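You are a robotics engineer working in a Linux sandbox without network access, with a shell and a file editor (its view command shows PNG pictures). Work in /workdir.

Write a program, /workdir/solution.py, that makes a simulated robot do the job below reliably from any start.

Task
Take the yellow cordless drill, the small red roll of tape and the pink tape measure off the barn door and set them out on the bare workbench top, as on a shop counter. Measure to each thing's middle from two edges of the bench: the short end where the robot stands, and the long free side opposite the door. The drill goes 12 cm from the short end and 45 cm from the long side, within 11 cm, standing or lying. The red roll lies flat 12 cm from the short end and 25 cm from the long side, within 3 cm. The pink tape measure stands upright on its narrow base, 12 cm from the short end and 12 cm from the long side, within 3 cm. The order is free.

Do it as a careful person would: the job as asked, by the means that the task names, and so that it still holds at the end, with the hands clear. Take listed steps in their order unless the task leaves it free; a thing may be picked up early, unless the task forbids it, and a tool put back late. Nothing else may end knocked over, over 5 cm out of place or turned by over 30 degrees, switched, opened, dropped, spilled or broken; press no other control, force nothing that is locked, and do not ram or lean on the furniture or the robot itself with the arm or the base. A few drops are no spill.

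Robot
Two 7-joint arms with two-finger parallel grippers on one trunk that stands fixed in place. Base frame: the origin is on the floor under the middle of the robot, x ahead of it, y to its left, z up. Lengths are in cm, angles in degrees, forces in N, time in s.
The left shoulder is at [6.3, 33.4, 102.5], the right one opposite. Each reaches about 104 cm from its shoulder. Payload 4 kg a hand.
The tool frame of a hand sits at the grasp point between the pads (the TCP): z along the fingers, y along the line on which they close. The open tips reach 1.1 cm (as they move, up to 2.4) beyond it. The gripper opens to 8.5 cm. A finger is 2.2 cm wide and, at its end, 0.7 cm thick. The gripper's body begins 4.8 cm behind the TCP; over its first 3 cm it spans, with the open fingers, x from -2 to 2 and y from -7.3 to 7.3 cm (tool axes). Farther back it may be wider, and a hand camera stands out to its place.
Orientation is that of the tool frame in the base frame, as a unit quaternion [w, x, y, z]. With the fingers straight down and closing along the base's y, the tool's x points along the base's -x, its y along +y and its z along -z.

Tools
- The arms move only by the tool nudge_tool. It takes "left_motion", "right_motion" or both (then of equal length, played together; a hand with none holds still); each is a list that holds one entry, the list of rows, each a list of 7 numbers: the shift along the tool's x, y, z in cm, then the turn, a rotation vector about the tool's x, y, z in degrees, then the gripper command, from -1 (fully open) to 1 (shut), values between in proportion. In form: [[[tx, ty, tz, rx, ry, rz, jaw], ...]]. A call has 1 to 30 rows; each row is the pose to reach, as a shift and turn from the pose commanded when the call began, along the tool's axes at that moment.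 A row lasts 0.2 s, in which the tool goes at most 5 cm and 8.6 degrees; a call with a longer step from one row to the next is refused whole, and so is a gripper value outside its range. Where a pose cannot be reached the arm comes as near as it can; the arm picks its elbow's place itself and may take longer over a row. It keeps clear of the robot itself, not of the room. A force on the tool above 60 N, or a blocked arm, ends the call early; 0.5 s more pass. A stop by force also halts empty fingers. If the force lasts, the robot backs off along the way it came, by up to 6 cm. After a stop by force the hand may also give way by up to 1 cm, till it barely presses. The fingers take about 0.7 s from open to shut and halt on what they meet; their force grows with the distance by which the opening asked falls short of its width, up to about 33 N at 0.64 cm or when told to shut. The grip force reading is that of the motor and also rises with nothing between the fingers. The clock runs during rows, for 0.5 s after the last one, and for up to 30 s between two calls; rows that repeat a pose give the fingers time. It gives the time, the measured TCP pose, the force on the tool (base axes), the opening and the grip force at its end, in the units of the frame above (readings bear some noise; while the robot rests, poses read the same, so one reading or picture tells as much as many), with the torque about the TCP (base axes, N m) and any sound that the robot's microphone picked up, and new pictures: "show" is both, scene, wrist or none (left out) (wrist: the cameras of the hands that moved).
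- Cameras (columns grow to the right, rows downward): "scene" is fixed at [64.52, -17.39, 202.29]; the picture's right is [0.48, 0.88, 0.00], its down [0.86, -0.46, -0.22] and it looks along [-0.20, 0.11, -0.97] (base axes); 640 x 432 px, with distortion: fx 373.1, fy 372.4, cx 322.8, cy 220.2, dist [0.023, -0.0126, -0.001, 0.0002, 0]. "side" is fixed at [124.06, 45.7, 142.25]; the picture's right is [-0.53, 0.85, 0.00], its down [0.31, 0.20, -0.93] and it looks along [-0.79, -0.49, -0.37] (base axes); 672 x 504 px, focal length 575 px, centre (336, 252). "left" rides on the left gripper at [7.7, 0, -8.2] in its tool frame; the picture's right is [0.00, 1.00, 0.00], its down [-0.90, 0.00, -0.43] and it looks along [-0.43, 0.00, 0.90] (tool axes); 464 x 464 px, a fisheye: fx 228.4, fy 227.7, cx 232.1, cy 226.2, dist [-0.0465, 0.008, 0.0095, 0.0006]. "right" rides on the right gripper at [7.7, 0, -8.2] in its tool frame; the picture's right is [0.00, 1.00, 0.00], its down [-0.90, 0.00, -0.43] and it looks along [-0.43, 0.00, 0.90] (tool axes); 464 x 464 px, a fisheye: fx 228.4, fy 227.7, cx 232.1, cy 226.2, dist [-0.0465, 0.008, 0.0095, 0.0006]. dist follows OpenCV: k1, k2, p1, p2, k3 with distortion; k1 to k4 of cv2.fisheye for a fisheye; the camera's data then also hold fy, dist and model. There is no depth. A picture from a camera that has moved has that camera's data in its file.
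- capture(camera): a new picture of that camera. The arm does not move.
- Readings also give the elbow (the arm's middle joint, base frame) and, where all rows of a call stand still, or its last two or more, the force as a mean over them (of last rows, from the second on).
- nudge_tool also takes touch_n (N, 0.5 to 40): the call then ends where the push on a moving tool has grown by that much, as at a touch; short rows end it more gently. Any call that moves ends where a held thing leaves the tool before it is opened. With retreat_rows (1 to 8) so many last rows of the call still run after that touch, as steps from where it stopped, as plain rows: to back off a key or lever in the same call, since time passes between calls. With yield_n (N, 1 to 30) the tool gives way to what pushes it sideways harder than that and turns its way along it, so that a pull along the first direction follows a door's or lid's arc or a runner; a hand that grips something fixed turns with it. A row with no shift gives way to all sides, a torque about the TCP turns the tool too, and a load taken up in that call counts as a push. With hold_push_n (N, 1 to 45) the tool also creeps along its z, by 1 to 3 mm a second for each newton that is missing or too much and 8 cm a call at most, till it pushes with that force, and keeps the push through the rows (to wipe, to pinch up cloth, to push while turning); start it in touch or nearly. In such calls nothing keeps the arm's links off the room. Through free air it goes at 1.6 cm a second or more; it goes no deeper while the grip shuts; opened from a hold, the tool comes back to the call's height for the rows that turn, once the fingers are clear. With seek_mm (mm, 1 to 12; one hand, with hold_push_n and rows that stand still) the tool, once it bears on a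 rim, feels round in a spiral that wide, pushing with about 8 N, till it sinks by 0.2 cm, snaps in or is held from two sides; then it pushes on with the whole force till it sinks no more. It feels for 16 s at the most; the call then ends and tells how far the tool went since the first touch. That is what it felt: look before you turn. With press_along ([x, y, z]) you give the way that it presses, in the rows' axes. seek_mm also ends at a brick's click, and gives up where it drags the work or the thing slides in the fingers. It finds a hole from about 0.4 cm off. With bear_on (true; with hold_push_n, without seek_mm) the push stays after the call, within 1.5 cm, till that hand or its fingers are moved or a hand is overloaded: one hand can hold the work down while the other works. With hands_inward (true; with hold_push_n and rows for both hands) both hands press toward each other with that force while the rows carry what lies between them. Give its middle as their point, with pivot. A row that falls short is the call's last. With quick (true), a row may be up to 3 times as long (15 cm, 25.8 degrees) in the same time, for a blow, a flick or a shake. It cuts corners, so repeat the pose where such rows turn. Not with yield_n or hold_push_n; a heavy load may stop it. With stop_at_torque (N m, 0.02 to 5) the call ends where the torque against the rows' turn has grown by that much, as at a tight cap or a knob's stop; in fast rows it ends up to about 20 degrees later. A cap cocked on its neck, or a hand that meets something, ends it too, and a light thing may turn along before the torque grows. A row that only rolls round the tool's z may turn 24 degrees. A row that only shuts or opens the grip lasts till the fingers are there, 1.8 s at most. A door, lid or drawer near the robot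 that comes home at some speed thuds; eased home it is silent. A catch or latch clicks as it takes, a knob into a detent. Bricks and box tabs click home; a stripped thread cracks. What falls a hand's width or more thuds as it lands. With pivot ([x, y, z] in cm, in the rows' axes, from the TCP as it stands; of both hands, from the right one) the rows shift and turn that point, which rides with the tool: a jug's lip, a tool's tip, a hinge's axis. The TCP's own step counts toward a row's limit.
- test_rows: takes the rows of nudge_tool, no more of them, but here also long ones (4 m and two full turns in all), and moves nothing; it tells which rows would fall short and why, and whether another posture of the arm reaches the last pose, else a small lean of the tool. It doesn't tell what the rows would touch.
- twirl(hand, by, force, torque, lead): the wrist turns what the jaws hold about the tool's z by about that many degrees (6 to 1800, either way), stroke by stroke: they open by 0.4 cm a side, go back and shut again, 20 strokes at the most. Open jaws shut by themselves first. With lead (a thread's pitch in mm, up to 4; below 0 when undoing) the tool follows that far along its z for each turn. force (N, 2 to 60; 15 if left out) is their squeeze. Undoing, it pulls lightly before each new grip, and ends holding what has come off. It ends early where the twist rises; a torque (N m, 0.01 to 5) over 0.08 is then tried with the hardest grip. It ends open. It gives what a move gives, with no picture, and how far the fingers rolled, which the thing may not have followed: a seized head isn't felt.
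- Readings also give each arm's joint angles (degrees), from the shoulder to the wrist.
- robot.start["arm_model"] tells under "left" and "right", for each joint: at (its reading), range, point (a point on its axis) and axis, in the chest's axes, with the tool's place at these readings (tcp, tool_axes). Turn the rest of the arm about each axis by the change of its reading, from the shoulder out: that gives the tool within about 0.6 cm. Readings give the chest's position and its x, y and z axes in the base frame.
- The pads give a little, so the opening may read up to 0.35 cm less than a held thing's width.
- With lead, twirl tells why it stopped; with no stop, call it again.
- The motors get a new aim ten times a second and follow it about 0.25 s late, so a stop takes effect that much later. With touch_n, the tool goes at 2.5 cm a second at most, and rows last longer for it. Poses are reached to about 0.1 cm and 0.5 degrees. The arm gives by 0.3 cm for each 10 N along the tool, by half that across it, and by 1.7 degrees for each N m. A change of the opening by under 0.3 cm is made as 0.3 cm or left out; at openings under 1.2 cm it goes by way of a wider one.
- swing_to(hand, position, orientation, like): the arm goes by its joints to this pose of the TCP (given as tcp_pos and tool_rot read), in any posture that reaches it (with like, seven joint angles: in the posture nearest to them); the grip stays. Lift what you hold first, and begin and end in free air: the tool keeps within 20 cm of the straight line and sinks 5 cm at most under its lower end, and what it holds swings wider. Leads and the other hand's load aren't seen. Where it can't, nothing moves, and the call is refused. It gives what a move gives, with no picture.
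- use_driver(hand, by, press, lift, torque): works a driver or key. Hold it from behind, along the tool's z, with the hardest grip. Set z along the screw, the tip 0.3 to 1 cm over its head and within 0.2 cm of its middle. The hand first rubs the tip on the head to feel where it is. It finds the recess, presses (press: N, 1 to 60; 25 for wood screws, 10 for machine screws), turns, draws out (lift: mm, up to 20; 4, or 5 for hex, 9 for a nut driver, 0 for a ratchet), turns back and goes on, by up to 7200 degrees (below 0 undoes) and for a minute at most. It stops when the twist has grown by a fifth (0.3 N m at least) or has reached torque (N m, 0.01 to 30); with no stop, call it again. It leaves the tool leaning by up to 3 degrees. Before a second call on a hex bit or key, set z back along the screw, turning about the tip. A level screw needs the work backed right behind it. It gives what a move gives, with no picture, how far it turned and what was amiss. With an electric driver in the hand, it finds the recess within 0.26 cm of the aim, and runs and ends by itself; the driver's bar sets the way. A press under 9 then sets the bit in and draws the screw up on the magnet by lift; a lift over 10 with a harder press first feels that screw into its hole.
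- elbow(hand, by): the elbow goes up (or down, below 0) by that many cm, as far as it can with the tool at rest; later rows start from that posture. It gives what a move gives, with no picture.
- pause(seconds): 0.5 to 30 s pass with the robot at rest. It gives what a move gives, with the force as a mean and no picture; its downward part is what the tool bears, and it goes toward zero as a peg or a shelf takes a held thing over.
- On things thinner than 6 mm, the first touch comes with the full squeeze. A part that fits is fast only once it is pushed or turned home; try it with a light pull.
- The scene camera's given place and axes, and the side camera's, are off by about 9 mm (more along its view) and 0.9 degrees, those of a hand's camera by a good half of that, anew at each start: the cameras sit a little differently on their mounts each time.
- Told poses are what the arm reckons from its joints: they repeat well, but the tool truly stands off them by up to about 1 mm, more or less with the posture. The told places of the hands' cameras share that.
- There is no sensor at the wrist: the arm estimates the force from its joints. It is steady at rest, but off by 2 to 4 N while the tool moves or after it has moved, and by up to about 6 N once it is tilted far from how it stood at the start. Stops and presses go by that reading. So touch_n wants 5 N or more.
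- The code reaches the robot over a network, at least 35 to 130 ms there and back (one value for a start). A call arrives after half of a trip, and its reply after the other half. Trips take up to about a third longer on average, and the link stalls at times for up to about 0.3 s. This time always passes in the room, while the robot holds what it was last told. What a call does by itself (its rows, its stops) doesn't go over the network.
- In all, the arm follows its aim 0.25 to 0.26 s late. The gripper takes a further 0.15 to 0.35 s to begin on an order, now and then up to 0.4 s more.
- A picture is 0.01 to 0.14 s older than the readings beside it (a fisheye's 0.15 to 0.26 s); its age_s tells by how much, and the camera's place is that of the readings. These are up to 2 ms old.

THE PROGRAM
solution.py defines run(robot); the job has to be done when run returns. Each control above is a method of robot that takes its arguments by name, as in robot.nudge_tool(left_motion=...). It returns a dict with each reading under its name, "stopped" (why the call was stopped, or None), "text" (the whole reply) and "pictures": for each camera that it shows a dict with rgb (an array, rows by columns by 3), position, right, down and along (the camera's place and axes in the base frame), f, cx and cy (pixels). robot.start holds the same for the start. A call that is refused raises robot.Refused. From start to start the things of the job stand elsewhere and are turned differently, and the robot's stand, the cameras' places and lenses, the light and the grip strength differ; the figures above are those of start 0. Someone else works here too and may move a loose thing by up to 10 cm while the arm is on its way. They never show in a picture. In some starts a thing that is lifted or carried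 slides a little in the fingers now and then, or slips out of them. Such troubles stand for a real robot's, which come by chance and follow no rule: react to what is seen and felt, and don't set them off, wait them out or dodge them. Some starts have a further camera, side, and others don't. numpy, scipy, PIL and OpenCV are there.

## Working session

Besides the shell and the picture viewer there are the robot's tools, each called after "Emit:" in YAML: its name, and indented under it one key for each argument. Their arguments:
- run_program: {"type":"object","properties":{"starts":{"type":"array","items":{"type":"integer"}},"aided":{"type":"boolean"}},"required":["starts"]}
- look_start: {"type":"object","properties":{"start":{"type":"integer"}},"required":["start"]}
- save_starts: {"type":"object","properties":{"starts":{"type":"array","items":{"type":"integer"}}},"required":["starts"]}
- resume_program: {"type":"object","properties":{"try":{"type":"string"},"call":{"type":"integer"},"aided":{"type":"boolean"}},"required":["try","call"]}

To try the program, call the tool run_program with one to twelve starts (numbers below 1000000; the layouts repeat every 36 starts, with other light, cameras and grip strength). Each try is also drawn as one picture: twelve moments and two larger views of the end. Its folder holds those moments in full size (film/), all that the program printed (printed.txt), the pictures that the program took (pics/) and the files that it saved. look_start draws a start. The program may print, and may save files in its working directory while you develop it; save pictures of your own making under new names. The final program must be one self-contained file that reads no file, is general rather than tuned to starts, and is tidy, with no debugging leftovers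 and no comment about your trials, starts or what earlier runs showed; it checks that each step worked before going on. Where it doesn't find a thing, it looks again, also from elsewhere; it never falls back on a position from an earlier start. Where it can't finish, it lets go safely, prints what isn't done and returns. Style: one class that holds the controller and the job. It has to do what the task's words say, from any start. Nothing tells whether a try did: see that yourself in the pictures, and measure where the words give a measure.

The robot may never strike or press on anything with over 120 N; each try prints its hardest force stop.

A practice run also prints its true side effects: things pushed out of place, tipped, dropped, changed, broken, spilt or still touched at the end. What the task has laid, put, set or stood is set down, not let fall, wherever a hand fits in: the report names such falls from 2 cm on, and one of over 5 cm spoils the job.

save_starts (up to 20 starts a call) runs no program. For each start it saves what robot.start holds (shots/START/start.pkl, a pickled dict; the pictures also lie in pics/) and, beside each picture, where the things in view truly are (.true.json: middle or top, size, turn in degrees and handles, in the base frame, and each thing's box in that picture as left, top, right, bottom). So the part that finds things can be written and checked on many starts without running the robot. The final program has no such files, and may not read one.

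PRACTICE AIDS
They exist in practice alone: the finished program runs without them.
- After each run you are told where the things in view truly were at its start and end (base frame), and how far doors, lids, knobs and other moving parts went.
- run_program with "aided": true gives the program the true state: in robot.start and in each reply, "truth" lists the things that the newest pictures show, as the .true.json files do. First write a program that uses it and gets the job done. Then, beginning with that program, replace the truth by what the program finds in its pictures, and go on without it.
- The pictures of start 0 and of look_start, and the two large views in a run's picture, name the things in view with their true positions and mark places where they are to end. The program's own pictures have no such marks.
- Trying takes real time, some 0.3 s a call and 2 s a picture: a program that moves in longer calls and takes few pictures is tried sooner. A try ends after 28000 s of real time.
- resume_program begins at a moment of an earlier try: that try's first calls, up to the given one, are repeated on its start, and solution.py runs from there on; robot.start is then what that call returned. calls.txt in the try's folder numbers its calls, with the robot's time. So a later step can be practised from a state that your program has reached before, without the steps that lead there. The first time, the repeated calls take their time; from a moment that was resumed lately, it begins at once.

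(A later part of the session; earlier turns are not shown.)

```bash
cd /workdir && sed -n 480,1000p solution.py
```

```text
        if not (self.find_bench(self.look('scene')) or self.find_bench(self.look())):
            return False
        pictures = []
        for u, v in ((12, 40), (10, 32)):
            self.swing(*self.perch(self.at(u, v, 0)))
            pictures.append(self.look())
            views = [(u, v, 25, roll) for roll in (-135, -45, 45, 135)] + [(u + 12, v - 4, 55, 0), (u - 2, v - 22, 45, 0)]
            for u_view, v_view, tilt, roll in views:
                point = self.at(u_view, v_view, BENCH_TOP + 21)
                if self.swing(point, facing(self.azimuth(point), tilt) @ turn(roll)):
                    pictures.append(self.look())
            self.swing(*self.perch(self.at(u, v + 10, 0)))
            mount = self.fit_mount(pictures)
            if mount is not None:
                corrected = [self.remounted(picture, mount) for picture in pictures]
                if all(self.fit_edges(corrected) for _ in range(3)):
                    self.mount = mount
                    return True
        return False

    def spot(self, name, picture):
        """The rough place of the largest patch of a thing's colour in the working area, or None."""
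        mask = cv2.morphologyEx(colour_mask(picture, name).astype(np.uint8), cv2.MORPH_CLOSE, np.ones((5, 5)))
        count, _, stats, centres = cv2.connectedComponentsWithStats(mask)
        if count < 2:
            return None
        along = rays(picture, centres[1:])
        distance = ((111 if name == DRILL else 91.5) - picture['eye'][2]) / np.minimum(along[:, 2], -0.1)
        points = picture['eye'] + along * distance[:, None]
        u, v = self.uv(points).T
        area = stats[1:, cv2.CC_STAT_AREA] * (distance / picture['f']) ** 2
        area *= (u > -30) & (u < np.where(v > DOOR_EDGE - 4, 70, 45)) & (v > -3) & (v < 130)
        return points[area.argmax()] if area.max() > 6 else None

    def outline(self, name, picture, near, radius):
        """The tangents to a thing's patch within a radius of a point, and which of them the gripper cuts."""
        mask = colour_mask(picture, name)
        count, labels, stats, centres = cv2.connectedComponentsWithStats(mask.astype(np.uint8))
        if count < 2:
            return None
        along, area = rays(picture, centres[1:]), stats[1:, cv2.CC_STAT_AREA]
        area = area * (np.linalg.norm(np.cross(along, near - picture['eye']), axis=1) < radius)
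        if area.max() < 60:
            return None
        distance = np.linalg.norm(near - picture['eye'])
        beside = np.linalg.norm(np.cross(along, along[area.argmax()]), axis=1) * distance < 5.5
        in_open = np.bincount(labels[picture['open']], minlength=count)[1:] > 0.3 * area
        keep = (area == area.max()) | (beside & in_open & (area > 0.04 * area.max()))
        rim = np.vstack(cv2.findContours(np.r_[0, keep][labels].astype(np.uint8), cv2.RETR_EXTERNAL,
                                         cv2.CHAIN_APPROX_NONE)[0])[:, 0]
        along = rays(picture, rim)
        basis = Rotation.align_vectors([along.mean(0), picture['axes'][0]], [UP, (1, 0, 0)], [1e3, 1])[0].as_matrix()
        local = along @ basis
        extent = local[:, :2] / local[:, 2:] @ COMPASS
        column, row = rim[extent.argmax(0)].T
        light = mask | (picture['rgb'][..., 0] > 200)
        return dict(picture=picture, light=light, basis=basis, extent=extent.max(0), whole=picture['open'][row, column])

    @staticmethod
    def overhang(name, outlines, middle, axes):
        """By how many cm the model at a pose stands out beyond each tangent."""
        points, misses = middle + MODELS[name]['coloured'] @ axes.T, []
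        for seen in outlines:
            local = (points - seen['picture']['eye']) @ seen['basis']
            miss = ((local[:, :2] / local[:, 2:].clip(1) @ COMPASS).max(0) - seen['extent']) * abs(local[:, 2].mean())
            misses.append(np.where(seen['whole'], miss, np.minimum(miss, 0)))
        return np.concatenate(misses)

    def fit(self, name, outlines, middle, axes):
        """Slides and turns a resting thing onto its outlines. Gives the misfit in cm and the pose."""
        def posed(change):
            return middle + (*change[:2], 0), turn(10 * change[2]) @ axes

        for _ in range(2):
            middle = self.resting(name, middle, axes)
            result = least_squares(lambda x: np.r_[self.overhang(name, outlines, *posed(x)), 0.03 * x], np.zeros(3),
                                   loss='soft_l1', f_scale=0.1, max_nfev=25)
            middle, axes = posed(result.x)
            if abs(self.resting(name, middle, axes)[2] - middle[2]) < 0.1:
                break
        counted = max(sum(seen['whole'].sum() for seen in outlines), 1)
        return abs(self.overhang(name, outlines, middle, axes)).clip(0, 1).sum() / counted, middle, axes

    @staticmethod
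    def wrong_marks(name, outlines, middle, axes):
        """How many of the marks in view contradict a pose."""
        wrong = 0
        for seen, (point, normal, coloured) in product(outlines, MODELS[name]['marks']):
            point = middle + axes @ point
            sight = seen['picture']['eye'] - point
            if sight @ axes @ normal > 0.25 * np.linalg.norm(sight):
                wrong += abs(sample(seen['picture'], seen['light'], point[None, None])[0, 0] - coloured) > 0.5
        return wrong

    def recognise(self, name, outlines):
        """The misfit and pose of the way of resting that suits the outlines best."""
        eye, sight = outlines[0]['picture']['eye'], outlines[0]['basis'][:, 2]
        fits = []
        for rest, yaw in product(MODELS[name]['rests'], range(0, 360, 45)):
            axes = turn(self.bench_yaw + yaw) @ rest
            height = self.resting(name, self.things[name][0], axes)[2]
            fits.append(self.fit(name, outlines, eye + sight * (height - eye[2]) / sight[2], axes))
        return min(fits, key=lambda fit: fit[0] + 0.03 * self.wrong_marks(name, outlines, *fit[1:]))

    def inspect(self, name):
        """Looks at a thing's rough place from two sides, and measures its pose."""
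        near, outlines = self.things[name][0], []
        yaw, heights = self.azimuth(near), self.terrain(5)
        for side in (10, -10) if name == DRILL else (28, -28):
            for tilt in sorted(range(-20, 75, 5), key=lambda tilt: abs(tilt - 21)):
                axes = turn(side, turn(yaw)[:, 0]) @ facing(yaw, tilt)
                point = near - 16 * axes[:, 2]
                point += UP * max(0, 3 + self.sunk(point + HAND @ axes.T, heights))
                if self.joints(point, axes) is not None:
                    if self.travel(point, axes):
                        outlines.append(self.outline(name, self.look(), near, 13))
                    break
        outlines = [seen for seen in outlines if seen and seen['whole'].mean() > 0.4]
        if not outlines:
            return False
        misfit, *self.things[name] = self.recognise(name, outlines)
        if misfit < MISFIT:
            self.known.add(name)
        return name in self.known

    def find(self, name):
        """Measures a thing's pose: where it was last seen, else where any camera sees it from above."""
        self.known.discard(name)
        if name in self.things and self.inspect(name):
            return True
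        for lookout in ((12, 40), (5, 70), (30, 65), (-8, 95), (12, 15)):
            if self.pose()[0][2] < SAFE_HEIGHT - 3:
                self.swing(*self.perch(self.pose()[0]))
            self.swing(*self.perch(self.at(*lookout, 0)))
            for camera in ('right', 'scene'):
                point = self.spot(name, self.look(camera))
                if point is not None:
                    self.suppose(name, point)
                    if self.inspect(name):
                        return True
                    break
        return False

    def glance(self):
        """Notes in the scene picture the things that have not been seen yet or have been moved."""
        picture = self.look('scene')
        for name in GOALS:
            point = self.spot(name, picture)
            if point is not None:
                if name not in self.things or np.linalg.norm(point - self.in_scene.get(name, point)) > 3:
                    self.suppose(name, point)
                self.in_scene[name] = point

    def suppose(self, name, point):
        self.things[name] = (self.resting(name, point, np.eye(3)), np.eye(3))
        self.known.discard(name)

    def confirm(self, name, leeway):
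        """Refines a thing's pose in a new picture. False if it is not within the leeway of where it was."""
        middle, axes = self.things[name]
        seen = self.outline(name, self.look(), middle, 6)
        if seen:
            misfit, *pose = self.fit(name, [seen], middle, axes)
            if misfit < MISFIT and np.linalg.norm(pose[0] - middle) < leeway:
                if seen['whole'].mean() > 0.6:
                    self.things[name] = (pose[0], axes if name == ROLL and axes[2, 2] > 0.9 else pose[1])
                return True
        self.known.discard(name)
        return False

    def overlap(self, name):
        """How well a thing's patch in a new picture covers the place where it should show, from 0 to 1."""
        picture, (middle, axes) = self.look(), self.things[name]
        labels = ndimage.label(colour_mask(picture, name) & picture['open'])[0]
        expected = hull_image(labels.shape, project(picture, middle + MODELS[name]['coloured'] @ axes.T))
        seen = hull_image(labels.shape, np.argwhere((labels > 0) & np.isin(labels, labels[expected]))[:, ::-1])
        return (seen & expected)[picture['open']].sum() / max((seen | expected)[picture['open']].sum(), 1)

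    def held_edges(self, name):
        """The soft edges of a thing's patch between the fingers in a new picture, as a unit vector."""
        mask = colour_mask(self.look(settle=0), name).astype(np.float32)
        edges = np.dstack(np.gradient(cv2.GaussianBlur(mask, (0, 0), 3)))[BETWEEN_PADS].ravel()
        return edges / (np.linalg.norm(edges) + 1e-9)

    # ---- Planning ----

    def grasps(self, name):
        """The ways to hold a thing as it rests now: the tool's yaw, tilt and point, and the opening."""
        middle, axes = self.things[name]
        if name == DRILL:
            for tilt in (18, 24, 12, 30):
                yield heading(axes[:, 0]), tilt, middle + axes @ (1.3, 0, 0.4), 6.8
            return
        if name == ROLL and axes[2, 2] > 0.9:
            spans = [(self.azimuth(middle) + yaw, 6.1) for yaw in range(90, 270, 15)]
        else:
            widths = np.ptp(MODELS[name]['body'], axis=0)
            spans = [(heading(axis), width) for axis, width in zip(axes.T, widths) if abs(axis[2]) < 0.1]
        ground = middle[2] + (MODELS[name]['body'] @ axes[2]).min()
        for (across, width), side, tilt in product(spans, (-90, 90), range(-40, 75, 5)):
            tool = facing(across + side, tilt)
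            tips = np.interp(width, (3, 6.2, 8.5), (2.4, 1.85, 1.1))
            lowest = ground + 0.25 - tips * tool[2, 2] + 1.1 * abs(tool[2, 0])
            point = middle + 0.4 * UP * (name == MEASURE and axes[2, 2] > 0.9)
            if point[2] < lowest - 0.5:
                point = point - 0.012 * tilt * turn(across + side)[:, 0]
            yield across + side, tilt, np.array([*point[:2], max(point[2], lowest)]), width

    def choose(self, name, place):
        """A plan that brings a thing to a place, else one that rights or turns it within easier reach."""
        retries = self.attempts[name, place]
        aims = [(place, True), (STANDING_SPOT, True), (TURNING_SPOT, False), (STANDING_SPOT, False)]
        if self.things[name][1][2, 2] > 0.9:
            del aims[1:]
        return next(filter(None, (self.plan(name, *aim, retries) for aim in aims)), None)

    def plan(self, name, place, stand_up, retries):
        """The best way to take a thing to a place, or None.

        With stand_up a fallen thing is pitched upright on the way, or so far that it settles upright.
        Without, it is only turned so that the hand can pitch it next time. Repeated retries vary the grasp.
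        """
        axes, plans, dice = self.things[name][1], [], np.random.default_rng(retries)
        for yaw, tilt, point, width in self.grasps(name):
            ahead, across, upright = axes[:, 2] @ turn(yaw)
            crosswise, fallen = abs(across) > 0.5, np.clip(heading((upright, ahead)), -90, 90)
            if not stand_up:
                options = [(0, twist, 100 * (crosswise != (twist == 0))) for twist in (-90, 0, 90)]
            elif not crosswise:
                options = [(fallen * part, twist, 200 * (1 - part) + abs(twist))
                           for part, twist in product(MODELS[name]['pitches'], (0, -45, 45))]
            else:
                continue
            for pitch, twist, cost in options:
                cost += abs(tilt - 20) + abs(tilt + pitch - 20) + 0.4 * abs(wrap(yaw - self.azimuth(point)))
                plans.append(dict(cost=cost, place=place, yaw=yaw, tilt=tilt, point=point, width=width,
                                  pitch=pitch, twist=twist))
        line, heights = self.route(name, place, 20), self.terrain(1, without=name)
        line = line[np.linspace(0, len(line) - 1, 20).astype(int)]
        plans.sort(key=lambda plan: plan['cost'] + dice.uniform(0, 40) * (retries > 1))
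        return next((plan for plan in plans if self.feasible(name, plan, line, heights)), None)

    def attitudes(self, plan, line):
        """The tool's axes along a line of points, from those of the grasp to those at the place."""
        azimuths = np.array([self.azimuth(point) for point in line])
        yaws = azimuths + np.linspace(wrap(plan['yaw'] - azimuths[0]), plan['twist'], len(line))
        tilts = plan['tilt'] + np.linspace(0, plan['pitch'], len(line))
        return np.array([facing(yaw, tilt) for yaw, tilt in zip(yaws, tilts)])

    def feasible(self, name, plan, line, heights):
        """Whether the hand has room at both ends of a carry, and the arm reaches all along it."""
        middle, axes = self.things[name]
        tools = self.attitudes(plan, line)
        points = np.array([self.resting(name, point, turned @ axes) + turned @ (plan['point'] - middle)
                           for point, turned in zip(line, tools @ tools[0].T)])
        ends = [(points[end] - back * tools[end, :, 2], tools[end]) for end in (0, -1) for back in (0, STANDOFF)]
        return (plan['tilt'] + plan['pitch'] < 73
                and all(self.sunk(point + HAND @ tool.T, heights) < -0.2 for point, tool in ends)
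                and all(self.joints(*pose) is not None for pose in ends + list(zip(points + 2 * UP, tools))))

    def route(self, name, place, least):
        """At least so many points, up to 1 cm apart, along which a thing would fall as little as can be."""
        start, end = self.things[name][0], self.at(*place, 0)
        radius = int(np.hypot(*MODELS[name]['body'][MODELS[name]['body'][:, 2] < 0].T[:2]).clip(0, 6).max())
        drop = (self.terrain(radius + 2, without=name) + self.widen(-self.floor_plan, MODELS[name]['foot'])).clip(0, 15)
        cost = 1 + 2 * drop + 2 * ndimage.gaussian_filter(drop, 2.5) + 3 * (self.widen(-self.floor_plan, 9) == 0)
        index = np.arange(cost.size).reshape(cost.shape)
        inner = index[2:-2, 2:-2].ravel()
        graph = sparse.csr_matrix((cost.size, cost.size))
        for du, dv in ((1, 0), (0, 1), (1, 1), (1, -1), (2, 1), (2, -1), (1, 2), (1, -2)):
            other = inner + du * cost.shape[1] + dv
            weights = np.hypot(du, dv) * (cost.flat[inner] + cost.flat[other])
            graph += sparse.csr_matrix((weights, (inner, other)), graph.shape)
        nodes = [index[self.cells(start)]]
        ahead = dijkstra(graph, directed=False, indices=index[self.cells(end)], return_predecessors=True)[1]
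        while ahead[nodes[-1]] >= 0:
            nodes.append(ahead[nodes[-1]])
        rows, columns = np.unravel_index(nodes, cost.shape)
        line = np.vstack([start[:2], self.at(MAP_U[rows], MAP_V[columns], 0)[1:-1, :2], end[:2]])
        length = np.r_[0, np.cumsum(np.linalg.norm(np.diff(line, axis=0), axis=1))]
        marks = np.linspace(0, length[-1], max(int(length[-1]) + 2, least))
        line = np.stack([np.interp(marks, length, column) for column in line.T], -1)
        line[1:-1] = ndimage.gaussian_filter1d(line, 1.5, axis=0, mode='nearest')[1:-1]
        return np.c_[line, np.zeros(len(line))]

    def legs(self, name, plan, held):
        """Cuts the carry into legs that end over level ground: (poses, whether it passes over a drop)."""
        middles = self.route(name, plan['place'], int((abs(plan['pitch']) + abs(plan['twist'])) / 4))
        tools = self.attitudes(plan, middles)
        line = (middles - tools @ held[0]) * (1, 1, 0)
        body = held[0] + MODELS[name]['body'] @ held[1].T
        heights = self.terrain(2, without=name)
        lowest = np.maximum(self.sunk(line[:, None] + body @ tools.transpose(0, 2, 1), heights) + CARRY_GAP,
                            self.sunk(line[:, None] + HAND @ tools.transpose(0, 2, 1), heights) + 0.5)
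        apart = abs(np.arange(len(line))[:, None] - np.arange(len(line)))
        line[:, 2] = (lowest - 2.2 * (apart - 0.5).clip(0)).max(1)
        footing = -self.widen(-self.floor_plan, MODELS[name]['foot'])[self.cells(middles)]
        exposed = line[:, 2] + (body @ tools[:, 2].T).min(0) - footing > CARRY_GAP + 0.5
        exposed = ndimage.binary_dilation(exposed, iterations=2) | (abs(plan['pitch']) > 10)
        longest, legs, first = 8 if name == DRILL else 25, [], 0
        for last in range(1, len(line)):
            if last == len(line) - 1 or not exposed[last] and (
                    exposed[last - 1] or exposed[last + 1] or last - first >= longest):
                legs.append((list(zip(line[first:last + 1], tools[first:last + 1])), exposed[first:last + 1].any()))
                first = last
        return legs

    # ---- Handling ----

    def load(self):
        return -self.now['right_contact_force'][2]

    def approach(self, name, plan):
        """Brings the open fingers round a thing, checking on the way that it has stayed where it was."""
        middle, axes = self.things[name]
        offset, tool = axes.T @ (plan['point'] - middle), axes.T @ facing(plan['yaw'], plan['tilt'])
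        if not self.travel(plan['point'] - STANDOFF * (axes @ tool)[:, 2], axes @ tool):
            return False
        for distance in (7, 0):
            if not self.confirm(name, 1.2):
                return False
            middle, axes = self.things[name]
            way = [(middle + axes @ (offset - along * tool[:, 2]), axes @ tool) for along in (distance + 5, distance)]
            if not self.move(way, step=0.6, touch_n=14):
                return False
        plan['yaw'] = heading((axes @ tool)[:, 1]) + 90
        return self.overlap(name) > (0.5 if name == DRILL else 0.6)

    def carry(self, name, plan):
        """Shuts the fingers and carries the thing over its place. Stops where it slides or snags."""
        empty = self.load()
        self.grip(1.0)
        width = self.now['right_gripper_width']
        if not -0.5 < width - plan['width'] < 1.2:    # a belt clip adds to the width of a case
            return False
        (point, tool), (middle, axes) = self.pose(), self.things[name]
        held = (tool.T @ (middle - point), tool.T @ axes)
        edges = None if name == DRILL else self.held_edges(name)

        def still_held():
            point, tool = self.pose()
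            self.things[name] = (point + tool @ held[0], tool @ held[1])
            if abs(self.now['right_gripper_width'] - width) > 0.25:
                return False
            return self.load() - empty > 9 if name == DRILL else self.held_edges(name) @ edges > 0.6

        legs = self.legs(name, plan, held)
        sag = self.lift(CARRY_GAP)
        for way, exposed in legs:
            if not still_held():
                return False
            if not self.move([(point - sag * UP, tool) for point, tool in way], **PACE[name]):
                if exposed:
                    self.get_across(name, way, width)
                still_held()
                return False
            sag = 0
        return still_held()

    def lift(self, height):
        """Raises the hand. Gives the sag under the new load, which the arm makes up for on its next move."""
        goal = self.pose()[0][2] + height
        self.shift(height * UP, step=0.6)
        self.now = self.robot.pause(seconds=1)
        return np.clip(goal - self.pose()[0][2], 0, 0.7)

    def get_across(self, name, way, width):
        """After a stop over a step: lifts a thing that has slid clear again and takes it on to level ground."""
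        for rise in (1.5, 3.0, 4.5):
            if self.now['right_gripper_width'] < 0.93 * width:
                return
            reached = np.argmin([np.linalg.norm(point + (rise - 1.5) * UP - self.pose()[0]) for point, _ in way])
            self.lift(1.5)
            if self.move([(point + rise * UP, tool) for point, tool in way[reached:]], **PACE[name]):
                return

    def set_down(self, name, empty):
        """Lowers what the fingers hold until the furniture bears it."""
        middle, axes = self.things[name]
        resting = self.resting(name, middle, axes)
        if middle[2] - resting[2] > 0.25 and (name != DRILL or self.load() - empty > 9):
            self.shift(resting - middle - 0.3 * UP, step=0.3, touch_n=10)
        for _ in range(3):
            if name == DRILL and self.load() - empty > 4:
                self.shift(-UP * (self.load() - empty) / 33, step=0.2)
        self.things[name] = (resting, axes)

    def let_go(self, name, empty):
        """Sets down what is still between the fingers, opens them and draws the hand back."""
        holding = self.jaw > 0 and self.now['right_gripper_width'] > 1.2
        if holding:
            self.set_down(name, empty)
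            self.grip(-1.0)
        point, tool = self.pose()
        back = point - STANDOFF * tool[:, 2]
        rise = 6 * UP if self.jaw > 0 or holding else -6 * tool[:, 2]
        self.move([(point + rise, tool), (np.array([*back[:2], max(back[2], point[2] + 9)]), tool)], step=1.5)
        if self.jaw > 0:
            self.grip(-1.0)

    def transfer(self, name, place):
        """One attempt to bring a thing to a place."""
        plan = self.choose(name, place)
        self.attempts[name, place] += 1
        if plan is None:
            return
        self.in_scene.pop(name, None)
        near = self.approach(name, plan)
        empty = self.load()
        try:
            arrived = near and self.carry(name, plan)
        finally:
            if near or np.linalg.norm(self.pose()[0] - plan['point']) < STANDOFF - 2:
                self.let_go(name, empty)
        if not (arrived and abs(plan['pitch']) < 10 and self.confirm(name, 1.5)):
            self.known.discard(name)
        self.glance()

    # ---- The job ----

    def distance(self, name, place):
        return np.linalg.norm(self.uv(self.things[name][0]) - place) if name in self.things else np.inf

    def done(self, name):
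        return (name in self.known and self.distance(name, GOALS[name]) < TOLERANCE[name]
                and (name == DRILL or self.things[name][1][2, 2] > 0.9))

    def next_step(self):
        """The thing to see to next and where it goes, or None. The tall drill goes last and waits aside."""
        small = [name for name in (ROLL, MEASURE) if not self.done(name) and name not in self.abandoned]
        if not small:
            return None if self.done(DRILL) or DRILL in self.abandoned else (DRILL, GOALS[DRILL])
        name = min(small, key=lambda name: (self.attempts[name, GOALS[name]] // 3, self.distance(name, (0, DOOR_EDGE))))
        parked = DRILL in self.known and self.distance(DRILL, PARKING) < 7 or self.attempts[DRILL, PARKING] >= 6
        behind_it = self.distance(DRILL, GOALS[DRILL]) < 8 and self.distance(name, (12, 10)) < 20
        return (name, GOALS[name]) if parked or behind_it or DRILL in self.abandoned else (DRILL, PARKING)

    def step_back(self):
        return self.travel(*self.perch(self.at(-2, 30, 0)))

    def review(self):
        """Steps back and looks whether all things still are where they were put."""
        self.step_back()
        moved = {name for name in self.known if self.overlap(name) < 0.35}
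        self.known -= moved
        return not moved

    def work(self):
        picture, reviews = self.look(), 0
        for name in (ROLL, MEASURE):
            point = self.spot(name, picture)
            if point is not None:
                self.suppose(name, point)
        self.glance()
        for _ in range(100):
            step = self.next_step()
            needed = [DRILL] if step == (DRILL, PARKING) else GOALS
            unknown = [name for name in needed if name not in self.known | self.abandoned]
            if unknown:
                self.abandoned.update(name for name in unknown if not self.find(name))
            elif self.attempts[step] >= 15:
                self.abandoned.add(step[0])
            elif step:
                self.transfer(*step)
            elif reviews == 3:
                break
            elif self.review():
                return
            else:
                reviews += 1
        self.step_back()

    def run(self):
        try:
            if self.make_room() and self.survey():
                self.work()
            else:
                print('The bench could not be measured, so nothing was moved.')
        except Exception as error:
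            print('Stopped early:', repr(error))
        missing = [name for name in GOALS if not self.done(name)]
        print('Not done: ' + ', '.join(missing) + ' not in place.' if missing else 'All three things are in place.')


def run(robot):
    Job(robot).run()
```

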